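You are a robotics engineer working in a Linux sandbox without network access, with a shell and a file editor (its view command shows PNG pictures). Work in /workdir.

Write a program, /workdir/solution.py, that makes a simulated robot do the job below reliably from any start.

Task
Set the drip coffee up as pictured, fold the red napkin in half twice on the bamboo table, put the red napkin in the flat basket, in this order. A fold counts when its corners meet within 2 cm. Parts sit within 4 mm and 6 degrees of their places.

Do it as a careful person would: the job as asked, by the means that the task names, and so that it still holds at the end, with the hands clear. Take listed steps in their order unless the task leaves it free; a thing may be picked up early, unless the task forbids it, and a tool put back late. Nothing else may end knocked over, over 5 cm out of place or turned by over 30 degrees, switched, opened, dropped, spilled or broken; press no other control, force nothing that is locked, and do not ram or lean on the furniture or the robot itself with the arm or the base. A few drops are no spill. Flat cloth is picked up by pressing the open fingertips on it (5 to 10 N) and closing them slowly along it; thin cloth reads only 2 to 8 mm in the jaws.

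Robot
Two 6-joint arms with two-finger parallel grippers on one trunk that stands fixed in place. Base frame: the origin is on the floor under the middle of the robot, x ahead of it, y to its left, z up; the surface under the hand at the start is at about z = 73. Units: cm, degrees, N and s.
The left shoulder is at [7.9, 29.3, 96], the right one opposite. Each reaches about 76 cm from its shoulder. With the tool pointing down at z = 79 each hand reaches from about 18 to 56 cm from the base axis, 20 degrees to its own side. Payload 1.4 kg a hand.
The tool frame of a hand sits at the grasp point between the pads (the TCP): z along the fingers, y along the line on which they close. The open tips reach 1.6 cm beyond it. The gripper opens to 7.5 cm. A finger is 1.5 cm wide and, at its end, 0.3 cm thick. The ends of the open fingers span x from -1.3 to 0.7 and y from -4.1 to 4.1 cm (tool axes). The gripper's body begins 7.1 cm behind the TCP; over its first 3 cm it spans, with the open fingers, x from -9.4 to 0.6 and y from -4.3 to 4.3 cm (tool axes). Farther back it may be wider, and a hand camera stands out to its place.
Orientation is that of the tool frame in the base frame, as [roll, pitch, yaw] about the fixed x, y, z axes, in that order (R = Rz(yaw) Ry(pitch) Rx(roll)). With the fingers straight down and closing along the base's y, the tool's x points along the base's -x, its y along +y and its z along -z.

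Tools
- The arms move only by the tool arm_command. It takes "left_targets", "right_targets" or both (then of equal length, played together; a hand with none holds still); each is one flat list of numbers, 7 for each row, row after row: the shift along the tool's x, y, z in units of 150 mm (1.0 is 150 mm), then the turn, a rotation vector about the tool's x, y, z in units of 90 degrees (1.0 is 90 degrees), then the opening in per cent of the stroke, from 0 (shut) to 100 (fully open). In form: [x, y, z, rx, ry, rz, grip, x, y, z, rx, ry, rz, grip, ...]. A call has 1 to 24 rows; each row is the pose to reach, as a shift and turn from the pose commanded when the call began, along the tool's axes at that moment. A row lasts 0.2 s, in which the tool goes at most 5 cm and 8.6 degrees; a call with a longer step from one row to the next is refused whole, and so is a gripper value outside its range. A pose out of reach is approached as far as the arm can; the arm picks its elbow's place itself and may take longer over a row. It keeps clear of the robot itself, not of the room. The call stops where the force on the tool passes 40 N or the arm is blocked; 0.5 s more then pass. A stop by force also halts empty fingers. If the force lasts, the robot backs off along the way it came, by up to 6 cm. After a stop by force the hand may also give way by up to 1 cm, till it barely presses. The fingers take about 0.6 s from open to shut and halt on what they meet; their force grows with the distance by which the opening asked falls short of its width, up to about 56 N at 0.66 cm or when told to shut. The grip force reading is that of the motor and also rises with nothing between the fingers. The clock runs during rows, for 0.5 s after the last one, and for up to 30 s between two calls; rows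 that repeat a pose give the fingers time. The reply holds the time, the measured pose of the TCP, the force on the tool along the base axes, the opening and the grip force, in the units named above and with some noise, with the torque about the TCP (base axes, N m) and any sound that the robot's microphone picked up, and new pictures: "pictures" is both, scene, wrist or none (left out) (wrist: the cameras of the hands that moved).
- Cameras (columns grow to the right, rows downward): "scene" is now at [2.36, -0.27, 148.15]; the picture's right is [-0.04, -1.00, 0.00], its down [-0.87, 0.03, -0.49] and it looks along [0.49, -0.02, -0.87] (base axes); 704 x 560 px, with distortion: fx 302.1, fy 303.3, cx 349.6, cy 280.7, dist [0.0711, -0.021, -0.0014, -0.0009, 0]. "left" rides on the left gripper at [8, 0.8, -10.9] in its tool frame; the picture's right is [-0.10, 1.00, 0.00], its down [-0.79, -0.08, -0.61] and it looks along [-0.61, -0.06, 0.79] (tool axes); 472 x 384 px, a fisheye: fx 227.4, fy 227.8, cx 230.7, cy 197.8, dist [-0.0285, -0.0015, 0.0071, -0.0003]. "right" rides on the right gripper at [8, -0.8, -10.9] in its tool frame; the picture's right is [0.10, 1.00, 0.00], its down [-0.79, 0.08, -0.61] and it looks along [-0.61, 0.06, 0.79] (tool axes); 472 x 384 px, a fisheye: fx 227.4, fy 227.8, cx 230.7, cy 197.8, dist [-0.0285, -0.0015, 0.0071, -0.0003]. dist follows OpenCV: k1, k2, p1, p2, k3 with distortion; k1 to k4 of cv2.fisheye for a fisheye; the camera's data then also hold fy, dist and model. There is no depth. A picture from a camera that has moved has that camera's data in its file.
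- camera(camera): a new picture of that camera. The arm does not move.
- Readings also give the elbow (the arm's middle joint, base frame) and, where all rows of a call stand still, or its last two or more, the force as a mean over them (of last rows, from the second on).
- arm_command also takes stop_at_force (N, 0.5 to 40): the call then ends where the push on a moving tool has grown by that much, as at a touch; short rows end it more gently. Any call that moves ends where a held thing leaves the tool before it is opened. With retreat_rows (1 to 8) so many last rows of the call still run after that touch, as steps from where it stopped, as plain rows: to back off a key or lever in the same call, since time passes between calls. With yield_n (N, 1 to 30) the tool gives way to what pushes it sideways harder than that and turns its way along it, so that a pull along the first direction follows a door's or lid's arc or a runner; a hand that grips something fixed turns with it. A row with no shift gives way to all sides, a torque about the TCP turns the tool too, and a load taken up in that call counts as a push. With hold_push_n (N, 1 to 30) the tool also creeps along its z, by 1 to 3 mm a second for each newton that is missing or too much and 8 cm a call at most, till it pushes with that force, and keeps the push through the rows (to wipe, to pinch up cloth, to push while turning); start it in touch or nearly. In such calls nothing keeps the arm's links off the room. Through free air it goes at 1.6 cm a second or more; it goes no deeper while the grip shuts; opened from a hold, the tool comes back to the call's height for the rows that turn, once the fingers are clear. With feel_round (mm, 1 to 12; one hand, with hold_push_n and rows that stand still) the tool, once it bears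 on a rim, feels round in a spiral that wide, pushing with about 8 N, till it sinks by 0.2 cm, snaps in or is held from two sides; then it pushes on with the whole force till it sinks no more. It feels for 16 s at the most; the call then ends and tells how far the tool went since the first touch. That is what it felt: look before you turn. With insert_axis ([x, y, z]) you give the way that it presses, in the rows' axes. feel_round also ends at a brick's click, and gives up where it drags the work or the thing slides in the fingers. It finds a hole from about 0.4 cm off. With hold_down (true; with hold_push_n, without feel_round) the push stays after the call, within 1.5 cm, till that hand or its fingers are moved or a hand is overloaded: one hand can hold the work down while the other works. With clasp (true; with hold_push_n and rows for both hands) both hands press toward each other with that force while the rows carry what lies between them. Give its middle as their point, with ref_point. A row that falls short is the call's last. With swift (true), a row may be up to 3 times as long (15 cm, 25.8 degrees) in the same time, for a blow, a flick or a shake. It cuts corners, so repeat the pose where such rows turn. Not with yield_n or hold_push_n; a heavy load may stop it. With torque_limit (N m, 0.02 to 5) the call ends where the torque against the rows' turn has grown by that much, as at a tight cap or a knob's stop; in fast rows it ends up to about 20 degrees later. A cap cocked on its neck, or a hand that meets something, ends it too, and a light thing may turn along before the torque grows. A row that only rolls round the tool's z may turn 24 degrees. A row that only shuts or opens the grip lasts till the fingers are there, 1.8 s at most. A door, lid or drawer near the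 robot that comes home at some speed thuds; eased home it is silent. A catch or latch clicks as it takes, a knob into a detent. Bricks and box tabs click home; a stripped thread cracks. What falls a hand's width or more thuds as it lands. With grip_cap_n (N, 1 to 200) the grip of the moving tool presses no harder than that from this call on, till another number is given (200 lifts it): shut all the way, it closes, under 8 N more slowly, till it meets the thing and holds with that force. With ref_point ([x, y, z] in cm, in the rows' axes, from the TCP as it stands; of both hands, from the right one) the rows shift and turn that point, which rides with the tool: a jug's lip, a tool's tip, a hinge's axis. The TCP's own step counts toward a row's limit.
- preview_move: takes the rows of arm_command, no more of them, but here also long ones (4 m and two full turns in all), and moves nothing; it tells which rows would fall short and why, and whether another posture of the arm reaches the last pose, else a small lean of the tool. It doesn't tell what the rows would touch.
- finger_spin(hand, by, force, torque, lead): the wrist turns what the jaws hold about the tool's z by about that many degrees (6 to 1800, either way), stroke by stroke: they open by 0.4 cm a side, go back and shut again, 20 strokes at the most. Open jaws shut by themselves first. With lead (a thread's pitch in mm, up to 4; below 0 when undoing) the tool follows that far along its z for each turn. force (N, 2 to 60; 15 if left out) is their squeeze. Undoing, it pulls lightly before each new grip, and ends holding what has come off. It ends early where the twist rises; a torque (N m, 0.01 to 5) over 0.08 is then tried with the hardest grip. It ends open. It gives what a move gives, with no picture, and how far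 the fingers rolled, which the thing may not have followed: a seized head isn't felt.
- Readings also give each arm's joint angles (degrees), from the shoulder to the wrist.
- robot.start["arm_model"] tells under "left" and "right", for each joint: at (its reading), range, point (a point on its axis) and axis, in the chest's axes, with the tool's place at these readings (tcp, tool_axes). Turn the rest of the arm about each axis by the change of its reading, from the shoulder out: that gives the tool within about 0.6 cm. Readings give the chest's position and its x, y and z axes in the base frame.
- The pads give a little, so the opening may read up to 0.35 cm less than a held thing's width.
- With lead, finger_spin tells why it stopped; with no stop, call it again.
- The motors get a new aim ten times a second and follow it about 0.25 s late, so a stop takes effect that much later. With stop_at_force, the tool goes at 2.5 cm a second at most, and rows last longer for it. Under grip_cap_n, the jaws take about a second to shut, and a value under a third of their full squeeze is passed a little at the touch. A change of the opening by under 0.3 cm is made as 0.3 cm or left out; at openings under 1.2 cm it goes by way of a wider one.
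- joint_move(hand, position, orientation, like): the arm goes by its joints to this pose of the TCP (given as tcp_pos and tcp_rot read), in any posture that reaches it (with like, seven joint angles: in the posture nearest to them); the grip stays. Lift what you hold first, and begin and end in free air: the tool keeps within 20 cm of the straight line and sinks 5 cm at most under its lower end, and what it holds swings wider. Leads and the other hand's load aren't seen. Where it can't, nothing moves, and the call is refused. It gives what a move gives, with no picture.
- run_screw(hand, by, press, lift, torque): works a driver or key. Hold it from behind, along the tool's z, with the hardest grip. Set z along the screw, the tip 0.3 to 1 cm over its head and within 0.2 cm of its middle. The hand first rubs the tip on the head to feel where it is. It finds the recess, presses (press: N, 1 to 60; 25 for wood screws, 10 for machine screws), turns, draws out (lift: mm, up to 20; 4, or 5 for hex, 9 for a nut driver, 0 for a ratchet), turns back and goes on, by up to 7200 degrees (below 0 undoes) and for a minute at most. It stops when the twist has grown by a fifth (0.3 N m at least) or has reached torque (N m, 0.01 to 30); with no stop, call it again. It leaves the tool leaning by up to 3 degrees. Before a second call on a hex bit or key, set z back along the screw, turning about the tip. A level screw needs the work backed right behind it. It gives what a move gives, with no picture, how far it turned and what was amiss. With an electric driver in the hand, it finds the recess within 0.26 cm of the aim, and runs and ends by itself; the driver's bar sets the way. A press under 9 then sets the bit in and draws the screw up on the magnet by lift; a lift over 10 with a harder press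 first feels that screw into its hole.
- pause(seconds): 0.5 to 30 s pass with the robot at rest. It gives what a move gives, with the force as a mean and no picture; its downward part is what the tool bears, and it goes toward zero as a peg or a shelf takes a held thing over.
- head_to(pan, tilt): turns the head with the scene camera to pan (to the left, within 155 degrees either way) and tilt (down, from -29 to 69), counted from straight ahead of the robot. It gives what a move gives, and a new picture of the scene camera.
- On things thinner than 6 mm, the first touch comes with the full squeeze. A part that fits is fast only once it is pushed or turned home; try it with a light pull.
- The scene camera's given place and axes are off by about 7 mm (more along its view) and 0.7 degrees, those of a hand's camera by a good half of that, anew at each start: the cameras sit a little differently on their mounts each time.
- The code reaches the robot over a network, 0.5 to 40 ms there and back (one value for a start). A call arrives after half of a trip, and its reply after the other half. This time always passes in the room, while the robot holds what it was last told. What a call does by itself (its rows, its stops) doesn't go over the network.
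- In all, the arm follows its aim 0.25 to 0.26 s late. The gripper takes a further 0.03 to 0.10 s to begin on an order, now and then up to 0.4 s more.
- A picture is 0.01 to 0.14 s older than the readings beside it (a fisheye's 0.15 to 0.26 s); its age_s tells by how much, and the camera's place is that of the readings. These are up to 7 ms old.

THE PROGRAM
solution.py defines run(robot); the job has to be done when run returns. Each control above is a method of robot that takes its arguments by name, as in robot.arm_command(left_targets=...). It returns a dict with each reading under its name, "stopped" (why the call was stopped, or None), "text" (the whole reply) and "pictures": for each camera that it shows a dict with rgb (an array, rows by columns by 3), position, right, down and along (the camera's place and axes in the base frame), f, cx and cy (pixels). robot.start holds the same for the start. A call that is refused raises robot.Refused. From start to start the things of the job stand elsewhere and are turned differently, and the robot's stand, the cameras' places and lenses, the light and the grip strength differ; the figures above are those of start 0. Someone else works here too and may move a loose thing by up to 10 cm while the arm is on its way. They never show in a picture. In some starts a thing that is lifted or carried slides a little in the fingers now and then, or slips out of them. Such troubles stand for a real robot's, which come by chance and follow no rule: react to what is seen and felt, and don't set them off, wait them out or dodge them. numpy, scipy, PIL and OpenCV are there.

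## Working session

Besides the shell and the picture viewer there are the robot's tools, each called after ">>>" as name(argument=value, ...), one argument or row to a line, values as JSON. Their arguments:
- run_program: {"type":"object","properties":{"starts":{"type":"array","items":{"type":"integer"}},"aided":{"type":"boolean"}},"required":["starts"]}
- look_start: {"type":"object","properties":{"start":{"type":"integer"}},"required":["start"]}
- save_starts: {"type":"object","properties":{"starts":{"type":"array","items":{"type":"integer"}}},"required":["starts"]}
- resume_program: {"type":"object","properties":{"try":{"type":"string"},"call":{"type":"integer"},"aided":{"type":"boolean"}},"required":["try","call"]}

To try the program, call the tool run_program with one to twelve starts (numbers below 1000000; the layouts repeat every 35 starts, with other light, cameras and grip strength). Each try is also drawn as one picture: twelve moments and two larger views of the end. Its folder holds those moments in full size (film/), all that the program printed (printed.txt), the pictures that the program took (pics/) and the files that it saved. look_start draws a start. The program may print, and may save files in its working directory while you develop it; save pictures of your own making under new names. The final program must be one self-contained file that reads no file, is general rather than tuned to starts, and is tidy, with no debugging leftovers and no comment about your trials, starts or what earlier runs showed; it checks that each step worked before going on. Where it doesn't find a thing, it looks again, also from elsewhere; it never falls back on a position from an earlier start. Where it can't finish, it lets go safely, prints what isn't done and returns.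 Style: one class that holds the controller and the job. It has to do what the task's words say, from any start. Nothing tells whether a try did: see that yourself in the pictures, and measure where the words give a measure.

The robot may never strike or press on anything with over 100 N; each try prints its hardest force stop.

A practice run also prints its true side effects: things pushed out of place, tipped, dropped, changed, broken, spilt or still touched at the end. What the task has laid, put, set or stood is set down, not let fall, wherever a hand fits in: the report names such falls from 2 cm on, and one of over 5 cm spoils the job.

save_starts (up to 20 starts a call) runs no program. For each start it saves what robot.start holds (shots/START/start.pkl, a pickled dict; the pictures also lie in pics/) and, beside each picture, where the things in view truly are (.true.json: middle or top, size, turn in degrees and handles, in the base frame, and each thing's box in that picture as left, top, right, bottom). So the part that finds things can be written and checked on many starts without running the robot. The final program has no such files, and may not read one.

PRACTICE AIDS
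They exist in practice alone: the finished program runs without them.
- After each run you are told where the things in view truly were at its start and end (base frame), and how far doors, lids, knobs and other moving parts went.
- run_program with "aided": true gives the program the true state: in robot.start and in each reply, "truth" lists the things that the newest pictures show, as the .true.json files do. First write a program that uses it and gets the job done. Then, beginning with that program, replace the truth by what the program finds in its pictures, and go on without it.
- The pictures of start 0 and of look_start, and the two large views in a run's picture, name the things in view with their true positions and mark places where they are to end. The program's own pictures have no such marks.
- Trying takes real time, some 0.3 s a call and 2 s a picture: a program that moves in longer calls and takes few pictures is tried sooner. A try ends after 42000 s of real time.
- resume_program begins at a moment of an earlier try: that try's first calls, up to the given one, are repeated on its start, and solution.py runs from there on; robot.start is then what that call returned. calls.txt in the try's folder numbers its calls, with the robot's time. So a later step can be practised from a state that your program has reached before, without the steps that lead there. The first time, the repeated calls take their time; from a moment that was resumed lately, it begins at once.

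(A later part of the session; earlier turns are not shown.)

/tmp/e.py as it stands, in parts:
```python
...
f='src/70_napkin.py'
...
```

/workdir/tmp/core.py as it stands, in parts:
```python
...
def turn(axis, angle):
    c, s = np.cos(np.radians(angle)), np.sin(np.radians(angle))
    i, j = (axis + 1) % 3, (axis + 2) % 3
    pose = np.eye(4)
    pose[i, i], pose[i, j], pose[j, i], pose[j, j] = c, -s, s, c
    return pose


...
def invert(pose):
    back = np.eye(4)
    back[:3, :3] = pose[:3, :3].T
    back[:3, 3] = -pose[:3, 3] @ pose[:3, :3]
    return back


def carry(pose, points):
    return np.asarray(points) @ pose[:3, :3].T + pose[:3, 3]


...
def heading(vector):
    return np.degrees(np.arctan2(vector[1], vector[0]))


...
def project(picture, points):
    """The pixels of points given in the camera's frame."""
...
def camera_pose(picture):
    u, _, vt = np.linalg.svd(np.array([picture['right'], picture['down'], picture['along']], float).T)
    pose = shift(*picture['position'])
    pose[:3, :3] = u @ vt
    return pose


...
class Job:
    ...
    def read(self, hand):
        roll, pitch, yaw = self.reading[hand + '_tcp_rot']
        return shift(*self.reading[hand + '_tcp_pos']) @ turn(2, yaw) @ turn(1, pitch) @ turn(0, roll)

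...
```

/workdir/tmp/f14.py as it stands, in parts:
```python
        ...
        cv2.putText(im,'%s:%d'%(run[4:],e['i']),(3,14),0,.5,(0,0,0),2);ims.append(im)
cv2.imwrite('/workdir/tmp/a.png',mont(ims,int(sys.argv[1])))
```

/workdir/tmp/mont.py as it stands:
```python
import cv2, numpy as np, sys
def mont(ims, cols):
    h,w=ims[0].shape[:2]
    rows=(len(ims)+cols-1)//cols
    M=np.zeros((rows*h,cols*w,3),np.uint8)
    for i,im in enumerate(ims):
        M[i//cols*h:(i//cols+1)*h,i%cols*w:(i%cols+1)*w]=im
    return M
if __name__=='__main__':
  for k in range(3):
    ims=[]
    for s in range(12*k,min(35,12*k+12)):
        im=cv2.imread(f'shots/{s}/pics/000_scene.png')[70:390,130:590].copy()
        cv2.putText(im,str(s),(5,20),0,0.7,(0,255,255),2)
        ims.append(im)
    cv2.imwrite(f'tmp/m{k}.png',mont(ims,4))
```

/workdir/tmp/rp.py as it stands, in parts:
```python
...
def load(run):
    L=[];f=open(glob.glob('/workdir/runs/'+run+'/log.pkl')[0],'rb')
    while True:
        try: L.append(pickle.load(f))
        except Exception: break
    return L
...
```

>>> run_program(
  starts=[840,843,846,849,852,853,854,858,861,864,869,874],
  aided=true,
)

```text
start 840: the program ran to its end; ended at 728 s after 306 calls; force stops 0; side effects: none; picture: runs/042_start840/film.png
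truly, at the start (base frame, cm): coffee server middle [54.8, -5.6, 73.9], turned -92.0 degrees; small tumbler middle [38.6, 1.0, 76.9], turned -78.0 degrees; phin cup middle [31.9, -9.8, 76.0], turned -90.0 degrees; phin press middle [29.8, 2.6, 75.0], turned -76.0 degrees; phin lid middle [42.6, -7.6, 74.5], turned -97.0 degrees; milk pot middle [32.0, -17.5, 75.3], turned -90.0 degrees; small tea cup middle [42.6, -16.1, 75.1], turned -94.0 degrees; red napkin middle [46.7, 19.9, 73.0], its own corners [[30.3, 34.8, 73.1], [31.8, 4.6, 73.1], [62.1, 5.6, 73.1], [60.6, 35.8, 73.1]], 100% lying open; bamboo table top [60.0, 36.5, 73.0], turned -90.0 degrees; guest basket top [43.6, -31.4, 73.4], turned -91.0 degrees; flat basket middle [43.6, -31.4, 74.2], turned -91.0 degrees
truly, at the end (base frame, cm): coffee server middle [54.9, -5.6, 73.9], turned -91.0 degrees; small tumbler middle [55.1, -1.8, 78.1], turned -90.0 degrees; phin cup middle [55.2, -1.8, 84.5], turned -57.0 degrees; phin lid middle [55.3, -1.7, 88.4], turned -100.0 degrees; milk pot middle [58.4, -10.4, 76.5], turned -99.0 degrees; small tea cup middle [51.2, -10.3, 76.3], turned -112.0 degrees; red napkin middle [44.0, -31.4, 74.4], its own corners [[48.9, -39.0, 74.2], [49.2, -37.6, 75.1], [49.5, -38.2, 74.3], [48.3, -39.9, 73.5]], 25% lying open; bamboo table top [60.0, 36.5, 73.0], turned -90.0 degrees; guest basket top [43.6, -31.4, 73.4], turned -91.0 degrees; flat basket middle [43.6, -31.4, 74.2], turned -91.0 degrees

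start 843: the program ran to its end; ended at 568 s after 246 calls; force stops 0; side effects: none; picture: runs/042_start843/film.png
truly, at the start (base frame, cm): coffee server middle [61.6, -13.7, 73.9], turned -80.0 degrees; small tumbler middle [47.4, -5.9, 76.9], turned -63.0 degrees; phin cup middle [37.1, -13.2, 76.0], turned -85.0 degrees; phin press middle [37.7, -2.9, 75.0], turned -145.0 degrees; phin lid middle [47.8, -14.0, 74.5], turned -90.0 degrees; milk pot middle [37.3, -22.0, 75.3], turned -95.0 degrees; small tea cup middle [46.6, -21.5, 75.1], turned -89.0 degrees; red napkin middle [50.1, 17.5, 73.0], its own corners [[33.8, 32.6, 73.1], [35.1, 2.3, 73.1], [65.4, 3.0, 73.1], [64.1, 33.3, 73.1]], 100% lying open; bamboo table top [65.0, 31.5, 73.0], turned -90.0 degrees; guest basket top [53.9, -37.5, 73.4], turned -92.0 degrees; flat basket middle [53.9, -37.5, 74.2], turned -92.0 degrees
truly, at the end (base frame, cm): coffee server middle [61.6, -13.8, 73.9], turned -80.0 degrees; small tumbler middle [61.1, -10.1, 78.1], turned -73.0 degrees; phin cup middle [61.2, -10.1, 84.5], turned -114.0 degrees; phin lid middle [61.3, -10.0, 88.4], turned -90.0 degrees; milk pot middle [66.0, -17.9, 76.5], turned -67.0 degrees; small tea cup middle [58.9, -19.1, 76.3], turned -60.0 degrees; red napkin middle [54.3, -38.2, 74.6], its own corners [[61.7, -45.7, 75.5], [60.6, -44.8, 75.6], [61.4, -44.9, 76.5], [60.4, -43.7, 74.3]], 21% lying open; bamboo table top [65.0, 31.5, 73.0], turned -90.0 degrees; guest basket top [53.9, -37.5, 73.4], turned -92.0 degrees; flat basket middle [53.9, -37.5, 74.2], turned -92.0 degrees

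start 846: the program ran to its end; ended at 732 s after 324 calls; force stops 0; side effects: none; picture: runs/042_start846/film.png
truly, at the start (base frame, cm): coffee server middle [56.1, -22.8, 73.9], turned -94.0 degrees; small tumbler middle [38.5, -13.8, 76.9], turned -152.0 degrees; phin cup middle [31.0, -23.6, 76.0], turned -172.0 degrees; phin press middle [29.7, -13.2, 75.0], turned -174.0 degrees; phin lid middle [42.5, -23.5, 74.5], turned -86.0 degrees; milk pot middle [33.9, -31.6, 75.3], turned -95.0 degrees; small tea cup middle [42.5, -32.3, 75.1], turned -91.0 degrees; red napkin middle [45.2, 7.6, 73.0], its own corners [[29.3, 23.1, 73.1], [29.8, -7.2, 73.1], [60.2, -7.3, 73.1], [59.6, 23.0, 73.1]], 100% lying open; bamboo table top [60.0, 21.5, 73.0], turned -90.0 degrees; guest basket top [42.6, -47.4, 73.4], turned -85.0 degrees; flat basket middle [42.6, -47.4, 74.2], turned -85.0 degrees
truly, at the end (base frame, cm): coffee server middle [56.1, -22.8, 73.9], turned -94.0 degrees; small tumbler middle [56.5, -19.2, 78.1], turned -167.0 degrees; phin cup middle [56.5, -19.2, 84.5], turned 136.0 degrees; phin lid middle [56.4, -19.3, 88.4], turned -84.0 degrees; milk pot middle [32.7, -35.5, 75.3], turned -102.0 degrees; small tea cup middle [52.2, -27.3, 76.3], turned -35.0 degrees; red napkin middle [42.3, -48.8, 74.5], its own corners [[50.3, -54.3, 73.6], [50.3, -53.7, 73.5], [50.1, -54.8, 73.9], [49.1, -52.2, 73.5]], 24% lying open; bamboo table top [60.0, 21.5, 73.0], turned -90.0 degrees; guest basket top [42.6, -47.4, 73.4], turned -85.0 degrees; flat basket middle [42.6, -47.4, 74.2], turned -85.0 degrees; teal t-shirt middle [51.6, 50.5, 73.2], its own corners (two of the hem, then the upper outer ends) [[29.7, 32.3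, 73.2], [27.3, 65.5, 73.2], [61.3, 76.5, 73.3], [64.8, 26.2, 73.3]], the middle of its top edge [71.8, 52.0, 73.2], 100% lying open

start 849: the program ran to its end; ended at 661 s after 283 calls; force stops 0; side effects: none; picture: runs/042_start849/film.png
truly, at the start (base frame, cm): coffee server middle [64.5, -24.0, 73.9], turned -90.0 degrees; small tumbler middle [50.0, -13.8, 76.9], turned -97.0 degrees; phin cup middle [43.4, -23.8, 76.0], turned -170.0 degrees; phin press middle [40.1, -12.7, 75.0], turned -91.0 degrees; phin lid middle [52.5, -22.0, 74.5], turned -80.0 degrees; milk pot middle [40.1, -34.0, 75.3], turned -90.0 degrees; small tea cup middle [51.0, -32.2, 75.1], turned -83.0 degrees; red napkin middle [53.2, 6.3, 73.0], its own corners [[39.0, 23.4, 73.1], [36.3, -6.7, 73.1], [66.5, -10.1, 73.1], [69.2, 20.0, 73.1]], 100% lying open; guest basket top [54.0, -48.4, 73.4], turned -94.0 degrees; flat basket middle [54.0, -48.4, 74.2], turned -94.0 degrees
truly, at the end (base frame, cm): coffee server middle [64.5, -24.0, 73.9], turned -90.0 degrees; small tumbler middle [64.5, -20.3, 78.1], turned -108.0 degrees; phin cup middle [64.5, -20.3, 84.5], turned -169.0 degrees; phin lid middle [64.3, -20.4, 88.4], turned -81.0 degrees; milk pot middle [68.1, -28.7, 76.5], turned -41.0 degrees; small tea cup middle [60.8, -28.8, 76.3], turned -48.0 degrees; red napkin middle [55.8, -47.9, 74.5], its own corners [[61.6, -56.5, 74.9], [60.1, -55.7, 74.3], [60.3, -55.4, 75.1], [62.6, -54.9, 73.5]], 21% lying open; bamboo table top [70.0, 21.5, 73.0], turned -90.0 degrees; guest basket top [54.0, -48.4, 73.4], turned -94.0 degrees; flat basket middle [54.0, -48.4, 74.2], turned -94.0 degrees

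start 852: the program ran to its end; ended at 595 s after 259 calls; force stops 0; side effects: none; picture: runs/042_start852/film.png
truly, at the start (base frame, cm): coffee server middle [61.4, -17.6, 73.9], turned -85.0 degrees; small tumbler middle [43.5, -9.9, 76.9], turned 165.0 degrees; phin cup middle [38.9, -18.8, 76.0], turned 0.0 degrees; phin press middle [32.5, -11.2, 75.0], turned -7.0 degrees; phin lid middle [47.8, -19.0, 74.5], turned -90.0 degrees; milk pot middle [34.2, -27.9, 75.3], turned 20.0 degrees; small tea cup middle [43.3, -27.2, 75.1], turned -78.0 degrees; red napkin middle [48.7, 11.4, 73.0], its own corners [[33.3, 27.4, 73.1], [32.8, -2.9, 73.1], [63.2, -3.9, 73.1], [63.6, 26.3, 73.1]], 100% lying open; bamboo table top [65.0, 26.5, 73.0], turned -90.0 degrees; guest basket top [46.0, -42.3, 73.4], turned -90.0 degrees; flat basket middle [46.0, -42.3, 74.2], turned -90.0 degrees
truly, at the end (base frame, cm): coffee server middle [61.4, -17.6, 73.9], turned -85.0 degrees; small tumbler middle [61.0, -14.0, 78.1], turned 153.0 degrees; phin cup middle [61.1, -14.0, 84.5], turned -2.0 degrees; phin lid middle [60.9, -14.0, 88.4], turned -88.0 degrees; milk pot middle [65.3, -22.0, 76.5], turned 133.0 degrees; small tea cup middle [58.1, -22.7, 76.3], turned -34.0 degrees; red napkin middle [42.4, -38.8, 74.5], its own corners [[54.4, -49.5, 75.2], [39.4, -26.3, 73.2], [46.7, -25.7, 74.4], [52.4, -49.4, 73.5]], 41% lying open; bamboo table top [65.0, 26.5, 73.0], turned -90.0 degrees; guest basket top [46.0, -42.3, 73.4], turned -90.0 degrees; flat basket middle [46.0, -42.3, 74.2], turned -90.0 degrees

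start 853: the program ran to its end; ended at 569 s after 245 calls; force stops 0; side effects: none; picture: runs/042_start853/film.png
truly, at the start (base frame, cm): coffee server middle [58.0, -4.6, 73.9], turned -87.0 degrees; small tumbler middle [45.4, 7.3, 76.9], turned -88.0 degrees; phin cup middle [35.3, -3.7, 76.0], turned -54.0 degrees; phin press middle [37.1, 6.1, 75.0], turned -14.0 degrees; phin lid middle [45.4, -2.5, 74.5], turned -7.0 degrees; milk pot middle [35.6, -14.9, 75.3], turned -109.0 degrees; small tea cup middle [45.6, -11.2, 75.1], turned -87.0 degrees; red napkin middle [50.1, 25.9, 73.0], its own corners [[34.6, 41.8, 73.1], [34.3, 11.5, 73.1], [64.7, 10.7, 73.1], [64.9, 40.9, 73.1]], 100% lying open; bamboo table top [65.0, 41.5, 73.0], turned -90.0 degrees; guest basket top [49.9, -29.1, 73.4], turned -90.0 degrees; flat basket middle [49.9, -29.1, 74.2], turned -90.0 degrees
truly, at the end (base frame, cm): coffee server middle [58.0, -4.6, 73.9], turned -87.0 degrees; small tumbler middle [58.0, -0.8, 78.1], turned -103.0 degrees; phin cup middle [58.0, -0.8, 84.5], turned -67.0 degrees; phin lid middle [58.1, -0.8, 88.4], turned -3.0 degrees; milk pot middle [61.9, -9.3, 76.5], turned -85.0 degrees; small tea cup middle [54.7, -9.6, 76.3], turned -80.0 degrees; red napkin middle [49.9, -30.1, 74.2], its own corners [[57.3, -36.5, 74.7], [56.2, -35.9, 75.1], [56.0, -36.3, 75.2], [55.9, -37.7, 73.5]], 25% lying open; bamboo table top [65.0, 41.5, 73.0], turned -90.0 degrees; guest basket top [49.9, -29.1, 73.4], turned -90.0 degrees; flat basket middle [49.9, -29.1, 74.2], turned -90.0 degrees

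start 854: the program ran to its end; ended at 597 s after 257 calls; force stops 0; side effects: none; picture: runs/042_start854/film.png
truly, at the start (base frame, cm): coffee server middle [59.5, -14.0, 73.9], turned -90.0 degrees; small tumbler middle [47.9, -6.4, 76.9], turned 82.0 degrees; phin cup middle [37.0, -13.8, 76.0], turned -106.0 degrees; phin press middle [39.7, -3.8, 75.0], turned -106.0 degrees; phin lid middle [47.8, -14.0, 74.5], turned -90.0 degrees; milk pot middle [32.9, -24.3, 75.3], turned 123.0 degrees; small tea cup middle [48.2, -22.9, 75.1], turned -89.0 degrees; red napkin middle [51.4, 17.6, 73.0], its own corners [[36.3, 33.9, 73.1], [35.2, 3.6, 73.1], [65.6, 2.0, 73.1], [66.6, 32.2, 73.1]], 100% lying open; bamboo table top [65.0, 31.5, 73.0], turned -90.0 degrees; guest basket top [51.1, -37.7, 73.4], turned -93.0 degrees; flat basket middle [51.1, -37.7, 74.2], turned -93.0 degrees
truly, at the end (base frame, cm): coffee server middle [59.5, -14.0, 73.9], turned -90.0 degrees; small tumbler middle [59.6, -10.3, 78.1], turned 72.0 degrees; phin cup middle [59.7, -10.3, 84.5], turned -114.0 degrees; phin lid middle [59.7, -10.3, 88.4], turned -93.0 degrees; milk pot middle [63.2, -18.8, 76.5], turned 131.0 degrees; small tea cup middle [55.9, -18.9, 76.3], turned -115.0 degrees; red napkin middle [51.2, -38.7, 74.5], its own corners [[58.5, -44.3, 73.5], [57.7, -44.9, 74.6], [59.0, -44.7, 75.3], [57.1, -44.7, 73.5]], 23% lying open; bamboo table top [65.0, 31.5, 73.0], turned -90.0 degrees; guest basket top [51.1, -37.7, 73.4], turned -93.0 degrees; flat basket middle [51.1, -37.7, 74.2], turned -93.0 degrees

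start 858: the program ran to its end; ended at 638 s after 269 calls; force stops 0; side effects: none; picture: runs/042_start858/film.png
truly, at the start (base frame, cm): coffee server middle [67.1, -9.7, 73.9], turned -75.0 degrees; small tumbler middle [52.4, -0.3, 76.9], turned -139.0 degrees; phin cup middle [42.0, -9.7, 76.0], turned -89.0 degrees; phin press middle [40.5, 1.0, 75.0], turned -57.0 degrees; phin lid middle [51.8, -11.1, 74.5], turned -95.0 degrees; milk pot middle [39.5, -18.1, 75.3], turned 2.0 degrees; small tea cup middle [53.3, -18.3, 75.1], turned -87.0 degrees; red napkin middle [58.6, 22.0, 73.0], its own corners [[42.1, 36.9, 73.1], [43.8, 6.7, 73.1], [74.1, 7.8, 73.1], [72.4, 38.0, 73.1]], 100% lying open; bamboo table top [70.0, 36.5, 73.0], turned -90.0 degrees; guest basket top [51.7, -33.4, 73.4], turned -88.0 degrees; flat basket middle [51.7, -33.4, 74.2], turned -88.0 degrees
truly, at the end (base frame, cm): coffee server middle [64.5, -9.5, 73.9], turned -97.0 degrees; small tumbler middle [65.0, -5.7, 78.1], turned -150.0 degrees; phin cup middle [65.1, -5.7, 84.5], turned -106.0 degrees; phin lid middle [65.2, -5.7, 88.4], turned -76.0 degrees; milk pot middle [67.5, -14.6, 76.5], turned 36.0 degrees; small tea cup middle [60.3, -13.9, 76.3], turned -64.0 degrees; red napkin middle [52.4, -33.8, 74.2], its own corners [[59.1, -42.2, 74.0], [58.9, -40.9, 75.9], [50.5, -28.4, 75.1], [57.7, -42.3, 73.5]], 24% lying open; bamboo table top [70.0, 36.5, 73.0], turned -90.0 degrees; guest basket top [51.7, -33.4, 73.4], turned -88.0 degrees; flat basket middle [51.7, -33.4, 74.2], turned -88.0 degrees

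start 861: the program ran to its end; ended at 602 s after 252 calls; force stops 0; side effects: none; picture: runs/042_start861/film.png
truly, at the start (base frame, cm): coffee server middle [59.7, -15.0, 73.9], turned -89.0 degrees; small tumbler middle [47.1, -10.2, 76.9], turned -113.0 degrees; phin cup middle [37.8, -18.5, 76.0], turned -93.0 degrees; phin press middle [36.2, -9.0, 75.0], turned 55.0 degrees; phin lid middle [47.8, -19.0, 74.5], turned -90.0 degrees; milk pot middle [37.2, -26.2, 75.3], turned -87.0 degrees; small tea cup middle [44.1, -26.6, 75.1], turned 98.0 degrees; red napkin middle [47.5, 12.2, 73.0], its own corners [[31.3, 27.3, 73.1], [32.4, -2.9, 73.1], [62.8, -2.3, 73.1], [61.6, 27.9, 73.1]], 100% lying open; bamboo table top [65.0, 26.5, 73.0], turned -90.0 degrees; guest basket top [47.9, -42.0, 73.4], turned -85.0 degrees; flat basket middle [47.9, -42.0, 74.2], turned -85.0 degrees
truly, at the end (base frame, cm): coffee server middle [59.7, -15.0, 73.9], turned -89.0 degrees; small tumbler middle [59.8, -11.3, 78.1], turned -120.0 degrees; phin cup middle [59.9, -11.3, 84.5], turned -133.0 degrees; phin lid middle [59.9, -11.4, 88.4], turned -86.0 degrees; milk pot middle [63.4, -19.7, 76.5], turned -44.0 degrees; small tea cup middle [56.3, -19.8, 76.3], turned 123.0 degrees; red napkin middle [48.4, -42.8, 74.2], its own corners [[55.0, -49.4, 74.2], [55.5, -49.2, 73.8], [55.4, -49.2, 74.7], [53.7, -50.2, 73.5]], 25% lying open; bamboo table top [65.0, 26.5, 73.0], turned -90.0 degrees; guest basket top [47.9, -42.0, 73.4], turned -85.0 degrees; flat basket middle [47.9, -42.0, 74.2], turned -85.0 degrees

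start 864: the program ran to its end; ended at 862 s after 377 calls; force stops 0; side effects: none; picture: runs/042_start864/film.png
truly, at the start (base frame, cm): coffee server middle [66.7, -19.1, 73.9], turned -71.0 degrees; small tumbler middle [49.9, -10.5, 76.9], turned -77.0 degrees; phin cup middle [42.3, -23.3, 76.0], turned -22.0 degrees; phin press middle [41.0, -7.0, 75.0], turned 117.0 degrees; phin lid middle [52.0, -19.9, 74.5], turned -87.0 degrees; milk pot middle [43.3, -32.1, 75.3], turned 171.0 degrees; small tea cup middle [52.2, -26.9, 75.1], turned -88.0 degrees; red napkin middle [56.1, 10.9, 73.0], its own corners [[42.6, 28.5, 73.1], [38.7, -1.5, 73.1], [68.7, -6.0, 73.1], [72.6, 24.0, 73.1]], 100% lying open; bamboo table top [70.0, 26.5, 73.0], turned -90.0 degrees; guest basket top [58.1, -43.0, 73.4], turned -87.0 degrees; flat basket middle [58.1, -43.0, 74.2], turned -87.0 degrees
truly, at the end (base frame, cm): coffee server middle [66.7, -19.0, 73.9], turned -71.0 degrees; small tumbler middle [65.6, -15.6, 78.1], turned -89.0 degrees; phin cup middle [65.6, -15.6, 84.5], turned -17.0 degrees; phin lid middle [65.5, -15.5, 88.4], turned -86.0 degrees; milk pot middle [38.7, -16.9, 75.3], turned -157.0 degrees; small tea cup middle [64.8, -24.8, 76.3], turned -37.0 degrees; red napkin middle [58.3, -43.3, 74.6], its own corners [[64.9, -50.0, 74.2], [64.8, -49.0, 75.7], [64.1, -49.2, 76.8], [64.7, -49.6, 73.5]], 22% lying open; bamboo table top [70.0, 26.5, 73.0], turned -90.0 degrees; guest basket top [58.1, -43.0, 73.4], turned -87.0 degrees; flat basket middle [58.1, -43.0, 74.2], turned -87.0 degrees; coffee leaflet middle [90.3, -14.9, 86.3], turned -81.0 degrees

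start 869: the program ran to its end; ended at 687 s after 284 calls; force stops 0; side effects: none; picture: runs/042_start869/film.png
truly, at the start (base frame, cm): coffee server middle [50.4, -17.5, 73.9], turned -91.0 degrees; small tumbler middle [37.0, -8.9, 76.9], turned -79.0 degrees; phin cup middle [27.6, -19.5, 76.0], turned -87.0 degrees; phin press middle [24.9, -7.3, 75.0], turned 63.0 degrees; phin lid middle [38.1, -17.9, 74.5], turned -103.0 degrees; milk pot middle [26.9, -27.5, 75.3], turned -82.0 degrees; small tea cup middle [34.8, -28.2, 75.1], turned -81.0 degrees; red napkin middle [37.6, 13.0, 73.0], its own corners [[21.8, 28.6, 73.1], [22.1, -1.7, 73.1], [52.5, -1.9, 73.1], [52.1, 28.3, 73.1]], 100% lying open; bamboo table top [55.0, 26.5, 73.0], turned -90.0 degrees; guest basket top [39.2, -43.3, 73.4], turned -89.0 degrees; flat basket middle [39.2, -43.3, 74.2], turned -89.0 degrees; coffee leaflet middle [72.6, -16.8, 86.3], turned -80.0 degrees
truly, at the end (base frame, cm): coffee server middle [50.4, -17.5, 73.9], turned -90.0 degrees; small tumbler middle [50.5, -13.8, 78.1], turned -94.0 degrees; phin cup middle [50.5, -13.7, 84.5], turned -130.0 degrees; phin lid middle [50.4, -13.6, 88.4], turned -103.0 degrees; milk pot middle [54.0, -22.4, 76.5], turned -170.0 degrees; small tea cup middle [46.9, -22.3, 76.3], turned -95.0 degrees; red napkin middle [39.7, -44.5, 74.9], its own corners [[45.6, -51.0, 73.5], [46.5, -49.5, 73.5], [47.0, -50.9, 76.9], [45.0, -48.5, 73.5]], 22% lying open; bamboo table top [55.0, 26.5, 73.0], turned -90.0 degrees; guest basket top [39.2, -43.3, 73.4], turned -89.0 degrees; flat basket middle [39.2, -43.3, 74.2], turned -89.0 degrees; teal t-shirt middle [46.6, 55.5, 73.2], its own corners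 (two of the hem, then the upper outer ends) [[24.7, 37.3, 73.2], [22.3, 70.5, 73.2], [56.3, 81.5, 73.3], [59.8, 31.2, 73.3]], the middle of its top edge [66.8, 57.0, 73.2], 100% lying open

start 874: the program ran to its end; ended at 576 s after 254 calls; force stops 0; side effects: none; picture: runs/042_start874/film.png
truly, at the start (base frame, cm): coffee server middle [60.2, -13.4, 73.9], turned -90.0 degrees; small tumbler middle [45.1, -4.3, 76.9], turned -144.0 degrees; phin cup middle [38.0, -13.7, 76.0], turned -90.0 degrees; phin press middle [36.4, -3.7, 75.0], turned -113.0 degrees; phin lid middle [47.9, -14.0, 74.5], turned 2.0 degrees; milk pot middle [32.3, -22.2, 75.3], turned 80.0 degrees; small tea cup middle [49.4, -22.1, 75.1], turned -90.0 degrees; red napkin middle [50.1, 15.9, 73.0], its own corners [[34.6, 31.8, 73.1], [34.3, 1.5, 73.1], [64.7, 0.7, 73.1], [64.9, 30.9, 73.1]], 100% lying open; bamboo table top [65.0, 31.5, 73.0], turned -90.0 degrees; guest basket top [46.3, -37.5, 73.4], turned -94.0 degrees; flat basket middle [46.3, -37.5, 74.2], turned -94.0 degrees
truly, at the end (base frame, cm): coffee server middle [60.2, -13.4, 73.9], turned -90.0 degrees; small tumbler middle [60.2, -9.6, 78.1], turned -156.0 degrees; phin cup middle [60.2, -9.6, 84.5], turned -96.0 degrees; phin lid middle [60.2, -9.6, 88.4], turned 2.0 degrees; milk pot middle [63.8, -18.2, 76.5], turned 87.0 degrees; small tea cup middle [56.5, -18.2, 76.3], turned -67.0 degrees; red napkin middle [45.4, -36.2, 74.8], its own corners [[52.9, -44.8, 73.5], [53.1, -44.9, 73.7], [52.6, -45.5, 74.5], [46.2, -23.9, 73.1]], 29% lying open; bamboo table top [65.0, 31.5, 73.0], turned -90.0 degrees; guest basket top [46.3, -37.5, 73.4], turned -94.0 degrees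; flat basket middle [46.3, -37.5, 74.2], turned -94.0 degrees
```

```bash
cd /workdir/tmp; cat > seq.py <<'E'
# seq.py RUN [tags]: napkin offsets (relative to corner 3, packet frame) at the end of each phase
from rp import *
def phases(L):
    S=[];last=''
    for e in L:
        t=e['state']['truth'].get('red napkin');w=e['where']
        if not t or t['lies_open']>.9: continue
        if 'survey' in w: tag={'first_fold':'F1','second_fold':'F2','square_up':'SQ','swivel':'SW','draw_into_basket':'END'}.get(last)
        else:
            last=next((n for n in('first_fold','second_fold','square_up','swivel','draw_into_basket') if n in w),last);tag=None
            if last=='second_fold': tag='opn'+e['cam'][0] if w.endswith('open_toward') else 'pre' if w.endswith('smooth>touch') else 'pin'+e['cam'][0] if w.endswith('pinch>rise') else None
            elif last=='square_up': tag='sqp' if w.endswith('pinch>rise') else 'sqo' if w.endswith('square_up>rise') or w.endswith('open_toward') else None
            elif last=='draw_into_basket': tag='cap' if w.endswith('pinch>rise') else 'cal' if w.endswith('basket>lead') else None
        if not tag: continue
        if S and S[-1][0]==tag: S.pop()
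        S.append((tag,e))
    return S
def offsets(e):
    t=e['state']['truth']['red napkin'];C=np.array(t['own_corners']);one=norm(C[0]-C[1])>20
    a=heading(C[3]-C[2]) if one else heading(C.mean(0)-t['centre'])-45;R=turn(2,a)[:3,:3]
    return one,a,(C-C[3])@R,t
if __name__=='__main__':
  for d in sorted(glob.glob('/workdir/runs/'+sys.argv[1]+'*')):
    L=load(d.split('/')[-1]);o=open(d+'/out.txt').read();k=d.split('start')[-1];print(k,o.split('\n')[0][:70],[l[3:50] for l in o.split('\n') if l[:2]=='>>'][:8])
    for tag,e in phases(L):
        if len(sys.argv)>2 and tag not in sys.argv[2:]: continue
        one,a,C,t=offsets(e);f=lambda v:'%4.1f,%4.1f,%4.1f'%tuple(v)
        if one: print('   %-4s#%d a%3.0f 0-3 %s | 1-2 %s'%(tag,e['i'],a,f(C[0]),f(C[1]-C[2])))
        else: print('   %-4s#%d a%3.0f c0 %s | c1 %s | c2 %s MAX %.1f xy %.1f'%(tag,e['i'],a,f(C[0]),f(C[1]),f(C[2]),norm(C[:,None]-C,axis=2).max(),norm(C[:,None,:2]-C[:,:2],axis=2).max()))
E
python3 seq.py 042 F1 pre F2 sqo SQ SW cal END
```

```text
840 {} ['the lid has been moved', 'Done.']
   F1  #154 a  9 0-3  0.2,-1.2, 0.0 | 1-2  1.0,-1.8, 0.4
   pre #182 a 19 c0  0.4,-0.1, 0.0 | c1 -0.2,-0.8, 0.3 | c2 -1.8,-0.2, 0.9 MAX 2.3 xy 2.2
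   F2  #185 a 19 c0  0.4,-0.0, 0.0 | c1 -0.1,-0.6, 0.2 | c2 -1.6, 0.0, 0.3 MAX 2.0 xy 2.0
   sqo #194 a 16 c0  0.2,-1.1, 3.0 | c1 -0.7,-1.1, 2.8 | c2 -0.9,-0.7, 2.1 MAX 3.2 xy 1.4
   SQ  #198 a 16 c0  0.8,-2.1, 1.1 | c1 -1.6,-0.1, 0.2 | c2 -2.4, 0.5,-0.1 MAX 4.3 xy 4.1
   SW  #203 a-114 c0  1.4,-3.0, 0.8 | c1 -1.2,-0.6, 0.4 | c2 -1.7,-0.2, 0.4 MAX 4.2 xy 4.2
   cal #213 a-95 c0  0.1, 0.0, 0.3 | c1 -0.6,-0.8, 0.4 | c2  0.0, 0.0, 0.4 MAX 1.1 xy 1.1
   END #216 a-101 c0 -1.0, 0.4, 0.7 | c1 -2.4, 0.5, 1.6 | c2 -1.9, 0.9, 0.8 MAX 2.9 xy 2.5
843 {'cone': 1.7, 'hold1': (3.6, 2.5), 'bias1': (-0.4, 1.5), 'hang': 1} ['Done.']
   F1  #103 a  9 0-3 -1.0, 0.1, 0.4 | 1-2  0.2,-0.8, 0.7
   pre #131 a 13 c0 -0.8, 1.4, 0.0 | c1 -0.8, 0.5, 0.7 | c2 -2.1, 0.5, 0.8 MAX 2.3 xy 2.2
   F2  #134 a 13 c0 -0.8, 1.3, 0.0 | c1 -0.8, 0.5, 0.2 | c2 -2.1, 0.9, 0.3 MAX 2.4 xy 2.3
   sqo #143 a 18 c0  1.3,-0.4, 1.1 | c1  0.1,-0.6, 1.9 | c2 -0.1, 0.3, 1.3 MAX 2.0 xy 1.6
   SQ  #147 a 24 c0  1.3, 0.5, 0.0 | c1  1.0,-0.2, 0.4 | c2  0.1, 0.6, 0.3 MAX 1.4 xy 1.4
   SW  #152 a 21 c0  0.8, 0.9, 0.0 | c1  0.6,-0.0, 0.3 | c2 -0.8, 1.0, 0.1 MAX 1.8 xy 1.7
   cal #163 a-91 c0  0.8, 0.8, 1.0 | c1  0.1,-0.1, 0.9 | c2  0.4, 0.4, 1.7 MAX 1.8 xy 1.1
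   END #166 a-89 c0  2.0, 1.3, 1.2 | c1  1.1, 0.2, 1.3 | c2  1.2, 1.0, 2.2 MAX 2.7 xy 2.4
846 {'cone': 1.7, 'hold1': (3.6, 2.5), 'bias1': (-0.4, 1.5)} ['the pot is not between the fingers', 'the pot is not between the fingers', 'the pot is not between the fingers', 'the pot is not between the fingers', 'the pot is not between the fingers', 'the pot is not between the fingers', 'the fingers did not catch the napkin', 'Done.']
   F1  #141 a  9 0-3 -0.2,-1.7, 0.3 | 1-2  1.5,-0.7, 0.1
   F2  #154 a  9 0-3 -0.1,-1.7, 0.3 | 1-2  1.3, 0.1, 0.9
   pre #182 a  4 c0  0.1,-1.3, 0.1 | c1 -2.0, 0.9, 0.0 | c2 -3.2, 0.2, 2.3 MAX 4.3 xy 3.6
   F2  #185 a  3 c0  0.0,-1.2, 0.0 | c1 -2.0, 1.0, 0.0 | c2 -1.8, 1.1, 1.3 MAX 3.2 xy 3.0
   sqo #194 a  1 c0 -0.8, 0.9, 0.8 | c1 -1.6, 0.7, 0.2 | c2 -0.9, 0.4, 1.1 MAX 1.8 xy 1.7
   SQ  #198 a  4 c0 -0.8, 1.2, 0.3 | c1 -2.2, 1.9, 0.0 | c2 -1.6, 1.7, 0.0 MAX 2.9 xy 2.9
   SW  #203 a-106 c0 -0.8, 1.0, 0.4 | c1 -2.2, 1.9, 0.0 | c2 -1.5, 1.7, 0.0 MAX 2.9 xy 2.9
   cal #213 a-79 c0  1.5, 0.4, 2.9 | c1  1.0, 0.0, 2.0 | c2  1.5, 0.6, 2.9 MAX 3.3 xy 1.7
   END #216 a-78 c0  2.3, 0.7, 0.1 | c1  1.7, 0.9, 0.0 | c2  2.8, 0.4, 0.4 MAX 2.8 xy 2.8
849 {} ['Done.']
   F1  #118 a 10 0-3 -1.2,-0.1, 0.3 | 1-2  0.4,-2.0, 0.4
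   pre #146 a 17 c0 -0.9, 0.4, 0.1 | c1  0.1,-1.6, 0.5 | c2 -4.0, 0.4, 1.6 MAX 4.7 xy 4.6
   F2  #149 a 15 c0 -1.1, 0.6, 0.1 | c1  0.1,-1.4, 0.4 | c2 -1.6, 0.4, 1.2 MAX 2.7 xy 2.6
   sqo #158 a 13 c0  0.8, 1.9, 1.4 | c1  1.0, 1.3, 2.4 | c2  0.4, 2.5, 1.9 MAX 3.1 xy 2.5
   SQ  #162 a 13 c0  0.9, 1.5, 0.1 | c1  0.7, 1.6, 0.4 | c2 -0.5, 3.1, 0.4 MAX 3.2 xy 3.1
   SW  #177 a-97 c0  0.4,-0.9, 0.4 | c1  1.0,-4.0, 0.4 | c2  0.8,-4.7, 0.9 MAX 4.9 xy 4.8
   cal #187 a-105 c0  0.2, 0.1, 2.1 | c1 -0.3,-0.8, 0.7 | c2 -0.6,-1.5, 1.2 MAX 2.1 xy 1.8
   END #190 a-100 c0  1.8,-0.7, 1.4 | c1  1.2,-2.3, 0.8 | c2  0.9,-2.2, 1.6 MAX 2.8 xy 2.6
852 {'cone': 1.7, 'hold1': (3.6, 2.5), 'bias1': (-0.4, 1.5), 'hang': 1} ['the napkin does not lie in the basket', 'Not done: putting the napkin in the basket']
   F1  #119 a  9 0-3  0.1,-2.0, 0.0 | 1-2  2.6,-0.5, 0.1
   pre #147 a 14 c0  0.4,-1.1, 0.1 | c1 -2.4,-2.5, 1.1 | c2 -1.7,-1.9, 1.8 MAX 3.6 xy 3.4
   F2  #150 a 12 c0  0.5,-0.2, 0.0 | c1 -2.2,-2.4, 0.5 | c2 -0.3,-2.9, 0.4 MAX 3.5 xy 3.5
   sqo #159 a 12 c0  0.3,-0.3, 1.7 | c1 -2.5,-2.3, 2.1 | c2 -1.1,-1.9, 3.2 MAX 4.0 xy 3.5
   SQ  #163 a 12 c0  0.2, 0.3, 0.5 | c1 -2.9,-1.9, 0.6 | c2 -1.3,-2.0, 0.3 MAX 3.7 xy 3.7
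   SW  #168 a 11 c0  0.1, 0.4, 0.6 | c1 -3.1,-1.7, 0.5 | c2 -1.5,-1.8, 0.4 MAX 3.8 xy 3.8
   cal #179 a-76 0-3  0.9, 0.8, 2.2 | 1-2 -1.1,-7.2,-1.1
   END #183 a-76 0-3  0.6, 1.9, 1.7 | 1-2 -1.1,-7.2,-1.2
853 {'hang': 1} ['Done.']
   F1  #114 a 11 0-3  0.2,-0.6, 0.3 | 1-2  0.9,-1.6, 0.7
   pre #142 a 15 c0  0.5,-0.0, 0.0 | c1  0.0,-0.6, 0.7 | c2 -0.4,-0.5, 1.0 MAX 1.5 xy 1.1
   F2  #145 a 15 c0  0.4, 0.2, 0.0 | c1  0.1,-0.5, 0.2 | c2 -0.4,-0.2, 0.3 MAX 0.9 xy 0.8
   sqo #154 a 11 c0 -0.0, 0.3, 2.5 | c1 -1.5, 0.4, 2.5 | c2 -1.2, 0.4, 2.9 MAX 3.2 xy 1.6
   SQ  #158 a 16 c0 -0.6, 0.9, 0.5 | c1 -2.3, 0.8, 0.3 | c2 -2.5, 1.0, 0.3 MAX 2.7 xy 2.7
   SW  #163 a 15 c0 -0.4, 0.7, 0.3 | c1 -2.1, 0.4, 0.2 | c2 -2.3, 0.7, 0.3 MAX 2.4 xy 2.4
   cal #174 a-87 c0  0.4, 0.6, 1.2 | c1 -0.3,-0.3, 2.0 | c2 -0.5,-0.4, 1.4 MAX 2.0 xy 1.3
   END #177 a-90 c0 -1.2, 1.4, 1.2 | c1 -1.8, 0.3, 1.6 | c2 -1.4, 0.1, 1.7 MAX 2.4 xy 1.8
854 {'cone': 1.7, 'hold1': (3.6, 2.5), 'bias1': (-0.4, 1.5)} ['Done.']
   F1  #111 a  9 0-3 -0.3,-1.0, 0.1 | 1-2  0.9,-0.9, 0.9
   pre #139 a 16 c0 -0.4, 0.4, 0.0 | c1 -0.9, 0.4, 0.3 | c2 -2.6, 1.0, 1.0 MAX 3.0 xy 2.8
   F2  #142 a 16 c0 -0.4, 0.4, 0.0 | c1 -0.9, 0.4, 0.3 | c2 -2.5, 1.0, 0.4 MAX 2.7 xy 2.7
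   sqo #151 a 20 c0 -0.1, 0.0, 0.0 | c1 -0.0,-0.3, 1.5 | c2 -1.0, 1.0, 1.8 MAX 2.3 xy 1.7
   SQ  #155 a 20 c0 -0.4, 1.0, 0.2 | c1 -1.0, 0.9, 0.3 | c2 -2.4, 2.2, 0.6 MAX 3.3 xy 3.2
   SW  #160 a-98 c0 -0.4, 1.0, 0.3 | c1 -1.1, 0.8, 0.3 | c2 -2.5, 2.0, 0.5 MAX 3.2 xy 3.2
   cal #170 a-89 c0  0.5, 0.5, 0.3 | c1  0.2,-0.0, 1.2 | c2  0.4, 0.3, 1.8 MAX 1.9 xy 0.7
   END #173 a-86 c0 -0.3, 1.4, 0.0 | c1  0.2, 0.6, 1.1 | c2  0.1, 1.9, 1.8 MAX 2.6 xy 1.9
858 {} ['the tumbler has been moved', 'Done.']
   F1  #117 a 10 0-3  0.2,-1.2, 0.4 | 1-2  1.0,-1.9, 0.2
   pre #145 a 18 c0  0.3,-0.3, 0.0 | c1 -2.2,-0.4, 1.4 | c2 -13.3,-8.9, 1.6 MAX 16.2 xy 16.1
   F2  #148 a 18 c0  0.3, 0.1, 0.0 | c1 -1.1, 0.2, 1.1 | c2 -13.3,-9.0, 1.6 MAX 16.4 xy 16.3
   sqo #157 a 13 c0  0.1, 0.8, 1.3 | c1 -0.9, 0.5, 2.3 | c2 -13.1,-8.1, 1.6 MAX 15.9 xy 15.9
   SQ  #161 a 12 c0 -0.0, 0.7, 0.3 | c1 -1.1, 0.6, 1.3 | c2 -13.3,-8.2, 1.4 MAX 16.0 xy 16.0
   SW  #166 a-104 c0  0.0, 0.7, 0.3 | c1 -1.0, 0.5, 1.3 | c2 -13.1,-8.6, 1.4 MAX 16.1 xy 16.1
   cal #176 a-87 c0  0.8, 0.7, 0.7 | c1 -0.4,-0.5, 2.7 | c2 -12.8,-7.3,-0.5 MAX 15.8 xy 15.8
   END #179 a-93 c0 -0.2, 1.4, 0.5 | c1 -1.5, 1.1, 2.4 | c2 -13.5,-8.0, 1.6 MAX 16.3 xy 16.3
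861 {'cone': 1.7, 'hold1': (3.6, 2.5), 'bias1': (-0.4, 1.5)} ['Done.']
   F1  #107 a 10 0-3 -0.2,-1.3, 0.2 | 1-2  3.0, 0.6, 0.0
   pre #135 a 17 c0 -0.1,-0.2, 0.1 | c1 -0.6, 0.7, 0.1 | c2 -1.1,-0.5, 1.2 MAX 1.7 xy 1.3
   F2  #138 a 18 c0  0.0,-0.2, 0.0 | c1 -0.7, 1.1, 0.2 | c2 -0.6,-0.1, 0.3 MAX 1.5 xy 1.5
   sqo #147 a 18 c0 -1.1, 0.7, 0.3 | c1 -0.5, 1.3, 0.6 | c2 -1.3, 1.2, 2.7 MAX 3.2 xy 1.8
   SQ  #151 a 19 c0 -0.2, 1.5, 0.0 | c1 -1.1, 3.1, 0.0 | c2 -1.3, 2.4, 0.4 MAX 3.3 xy 3.3
   SW  #156 a-106 c0 -0.6, 1.6, 0.2 | c1 -0.9, 2.9, 0.0 | c2 -0.9, 2.3, 0.6 MAX 3.0 xy 3.0
   cal #166 a-86 c0  0.6, 0.6, 1.6 | c1  0.7, 0.9, 0.7 | c2  0.4, 0.5, 1.9 MAX 2.0 xy 1.1
   END #169 a-91 c0 -0.8, 1.3, 0.7 | c1 -1.0, 1.8, 0.3 | c2 -1.0, 1.7, 1.2 MAX 2.3 xy 2.1
864 {'hang': 1} ['the server is not between the fingers', 'the server is not between the fingers', 'the server is not between the fingers', 'the server has been moved', 'the server has been moved', 'the server has been moved', 'the pot does not sit in its place', 'there is no room to handle the pot']
   F1  #193 a  7 0-3 -0.1,-1.1, 0.4 | 1-2  0.9,-2.1, 0.1
   pre #221 a  8 c0  0.1,-0.0, 0.0 | c1 -1.3,-1.1, 0.8 | c2 -1.9,-1.9, 0.7 MAX 2.8 xy 2.7
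   F2  #224 a  7 c0  0.1, 0.1, 0.0 | c1 -1.2,-0.9, 0.5 | c2 -1.4,-1.3, 0.5 MAX 2.1 xy 2.1
   sqo #233 a  8 c0  0.3,-0.3, 0.2 | c1 -1.4,-0.3, 1.2 | c2 -1.2,-0.6, 1.5 MAX 2.0 xy 1.6
   SQ  #237 a  8 c0  0.2, 0.2, 0.6 | c1 -1.7, 0.1, 0.5 | c2 -1.8, 0.1, 0.7 MAX 2.0 xy 2.0
   SW  #242 a  8 c0  0.2, 0.2, 0.6 | c1 -1.7, 0.1, 0.5 | c2 -1.8,-0.1, 0.7 MAX 2.1 xy 2.1
   cal #253 a-87 c0  0.1, 0.1, 1.5 | c1 -0.4,-0.8, 2.8 | c2 -0.8,-1.1, 3.4 MAX 3.6 xy 1.4
869 {'hang': 1} ['the phin has been moved', 'Done.']
   F1  #134 a  7 0-3  0.9,-1.4, 0.4 | 1-2  1.7,-0.2, 0.3
   pre #162 a 10 c0  1.0, 0.3, 0.1 | c1  2.1,-1.5, 2.0 | c2 -1.0,-1.5, 3.1 MAX 4.0 xy 3.0
   F2  #165 a  8 c0  0.9, 0.4, 0.0 | c1  2.6,-0.2, 0.9 | c2  1.8,-1.7, 1.3 MAX 2.8 xy 2.6
   sqo #174 a  8 c0  0.8, 1.2, 0.7 | c1  0.1, 2.1, 1.1 | c2 -0.0, 0.5, 4.0 MAX 4.0 xy 2.1
   SQ  #178 a  8 c0  1.0, 2.7, 0.1 | c1 -0.3, 3.7, 0.0 | c2  0.8, 2.5, 0.8 MAX 3.7 xy 3.7
   SW  #183 a  9 c0  0.9, 2.7, 0.1 | c1 -0.0, 3.6,-0.1 | c2  0.9, 2.5, 1.0 MAX 3.7 xy 3.6
   cal #194 a-88 c0  1.2, 2.1, 1.3 | c1  0.7, 1.8, 0.3 | c2  0.8, 1.6, 5.0 MAX 5.3 xy 2.4
   END #197 a-86 c0  2.5, 0.4, 0.0 | c1  1.1, 1.4, 0.0 | c2  2.5, 1.8, 3.4 MAX 4.6 xy 3.1
874 {'cone': 1.7, 'hold1': (3.6, 2.5), 'bias1': (-0.4, 1.5), 'hang': 1} ['Done.']
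   F1  #116 a  9 0-3  0.4,-1.5, 0.0 | 1-2  1.8, 0.1, 0.2
   pre #144 a 10 c0  0.9,-0.1, 0.0 | c1  1.0,-0.1, 0.1 | c2 -0.2,-1.3, 2.8 MAX 3.3 xy 1.7
   F2  #147 a  9 c0  0.9, 0.1, 0.0 | c1  0.9, 0.2, 0.1 | c2  1.7,-1.5, 0.5 MAX 2.3 xy 2.2
   sqo #156 a  1 c0  0.4, 1.0, 1.7 | c1  0.0, 1.7, 1.8 | c2 -0.3, 1.1, 2.9 MAX 3.1 xy 1.7
   SQ  #160 a  1 c0  1.0, 0.3, 0.0 | c1  0.7, 1.1, 0.2 | c2  0.3, 0.6, 0.7 MAX 1.3 xy 1.3
   SW  #165 a  1 c0  1.0, 0.4, 0.0 | c1  0.6, 1.2, 0.2 | c2  0.3, 0.6, 0.7 MAX 1.4 xy 1.3
   cal #176 a-77 c0 22.0, 1.7, 3.4 | c1 22.1, 1.9, 3.3 | c2 22.0, 1.9, 4.7 MAX 22.5 xy 22.2
   END #179 a-77 c0 21.9, 1.7, 0.4 | c1 22.0, 1.9, 0.6 | c2 22.5, 1.2, 1.4 MAX 22.6 xy 22.5
```

```bash
cd /workdir/tmp; cat > f15.py <<'E'
# f15.py RUN tags starts...: one row per start, one column per phase
from seq import *
import subprocess
tags=sys.argv[2].split(',');ims=[]
for k in sys.argv[3:]:
    L=load(sys.argv[1]+'_start'+k);S=dict(phases(L))
    for tag in tags:
        tag,_,o=tag.partition('@')
        if tag not in S: ims.append(np.zeros((216,240,3),'u1'));continue
        e=L[S[tag]['i']+int(o or 0)];p=pic(e);im=p['rgb'][...,::-1]
        if e['cam']=='scene':
            u=project(p,carry(invert(camera_pose(p)),e['state']['truth']['red napkin']['centre'])).astype(int);im=cv2.resize(im[max(u[1]-54,0):u[1]+54,max(u[0]-60,0):u[0]+60],(240,216),interpolation=cv2.INTER_CUBIC)
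        else: im=cv2.resize(im[60:258,125:345][::-1,::-1],(240,216),interpolation=cv2.INTER_CUBIC)
        cv2.putText(im,'%s %s:%d'%(k,tag,e['i']),(3,14),0,.5,(0,0,0),2);ims.append(im)
cv2.imwrite('/workdir/tmp/a.png',mont(ims,len(tags)*(2 if len(tags)<5 else 1)))
E
python3 f15.py 042 F1,F2,SW,END 840 843 846 849 852 853 854 858 861 864 869 874
```

```text
(no output)
```

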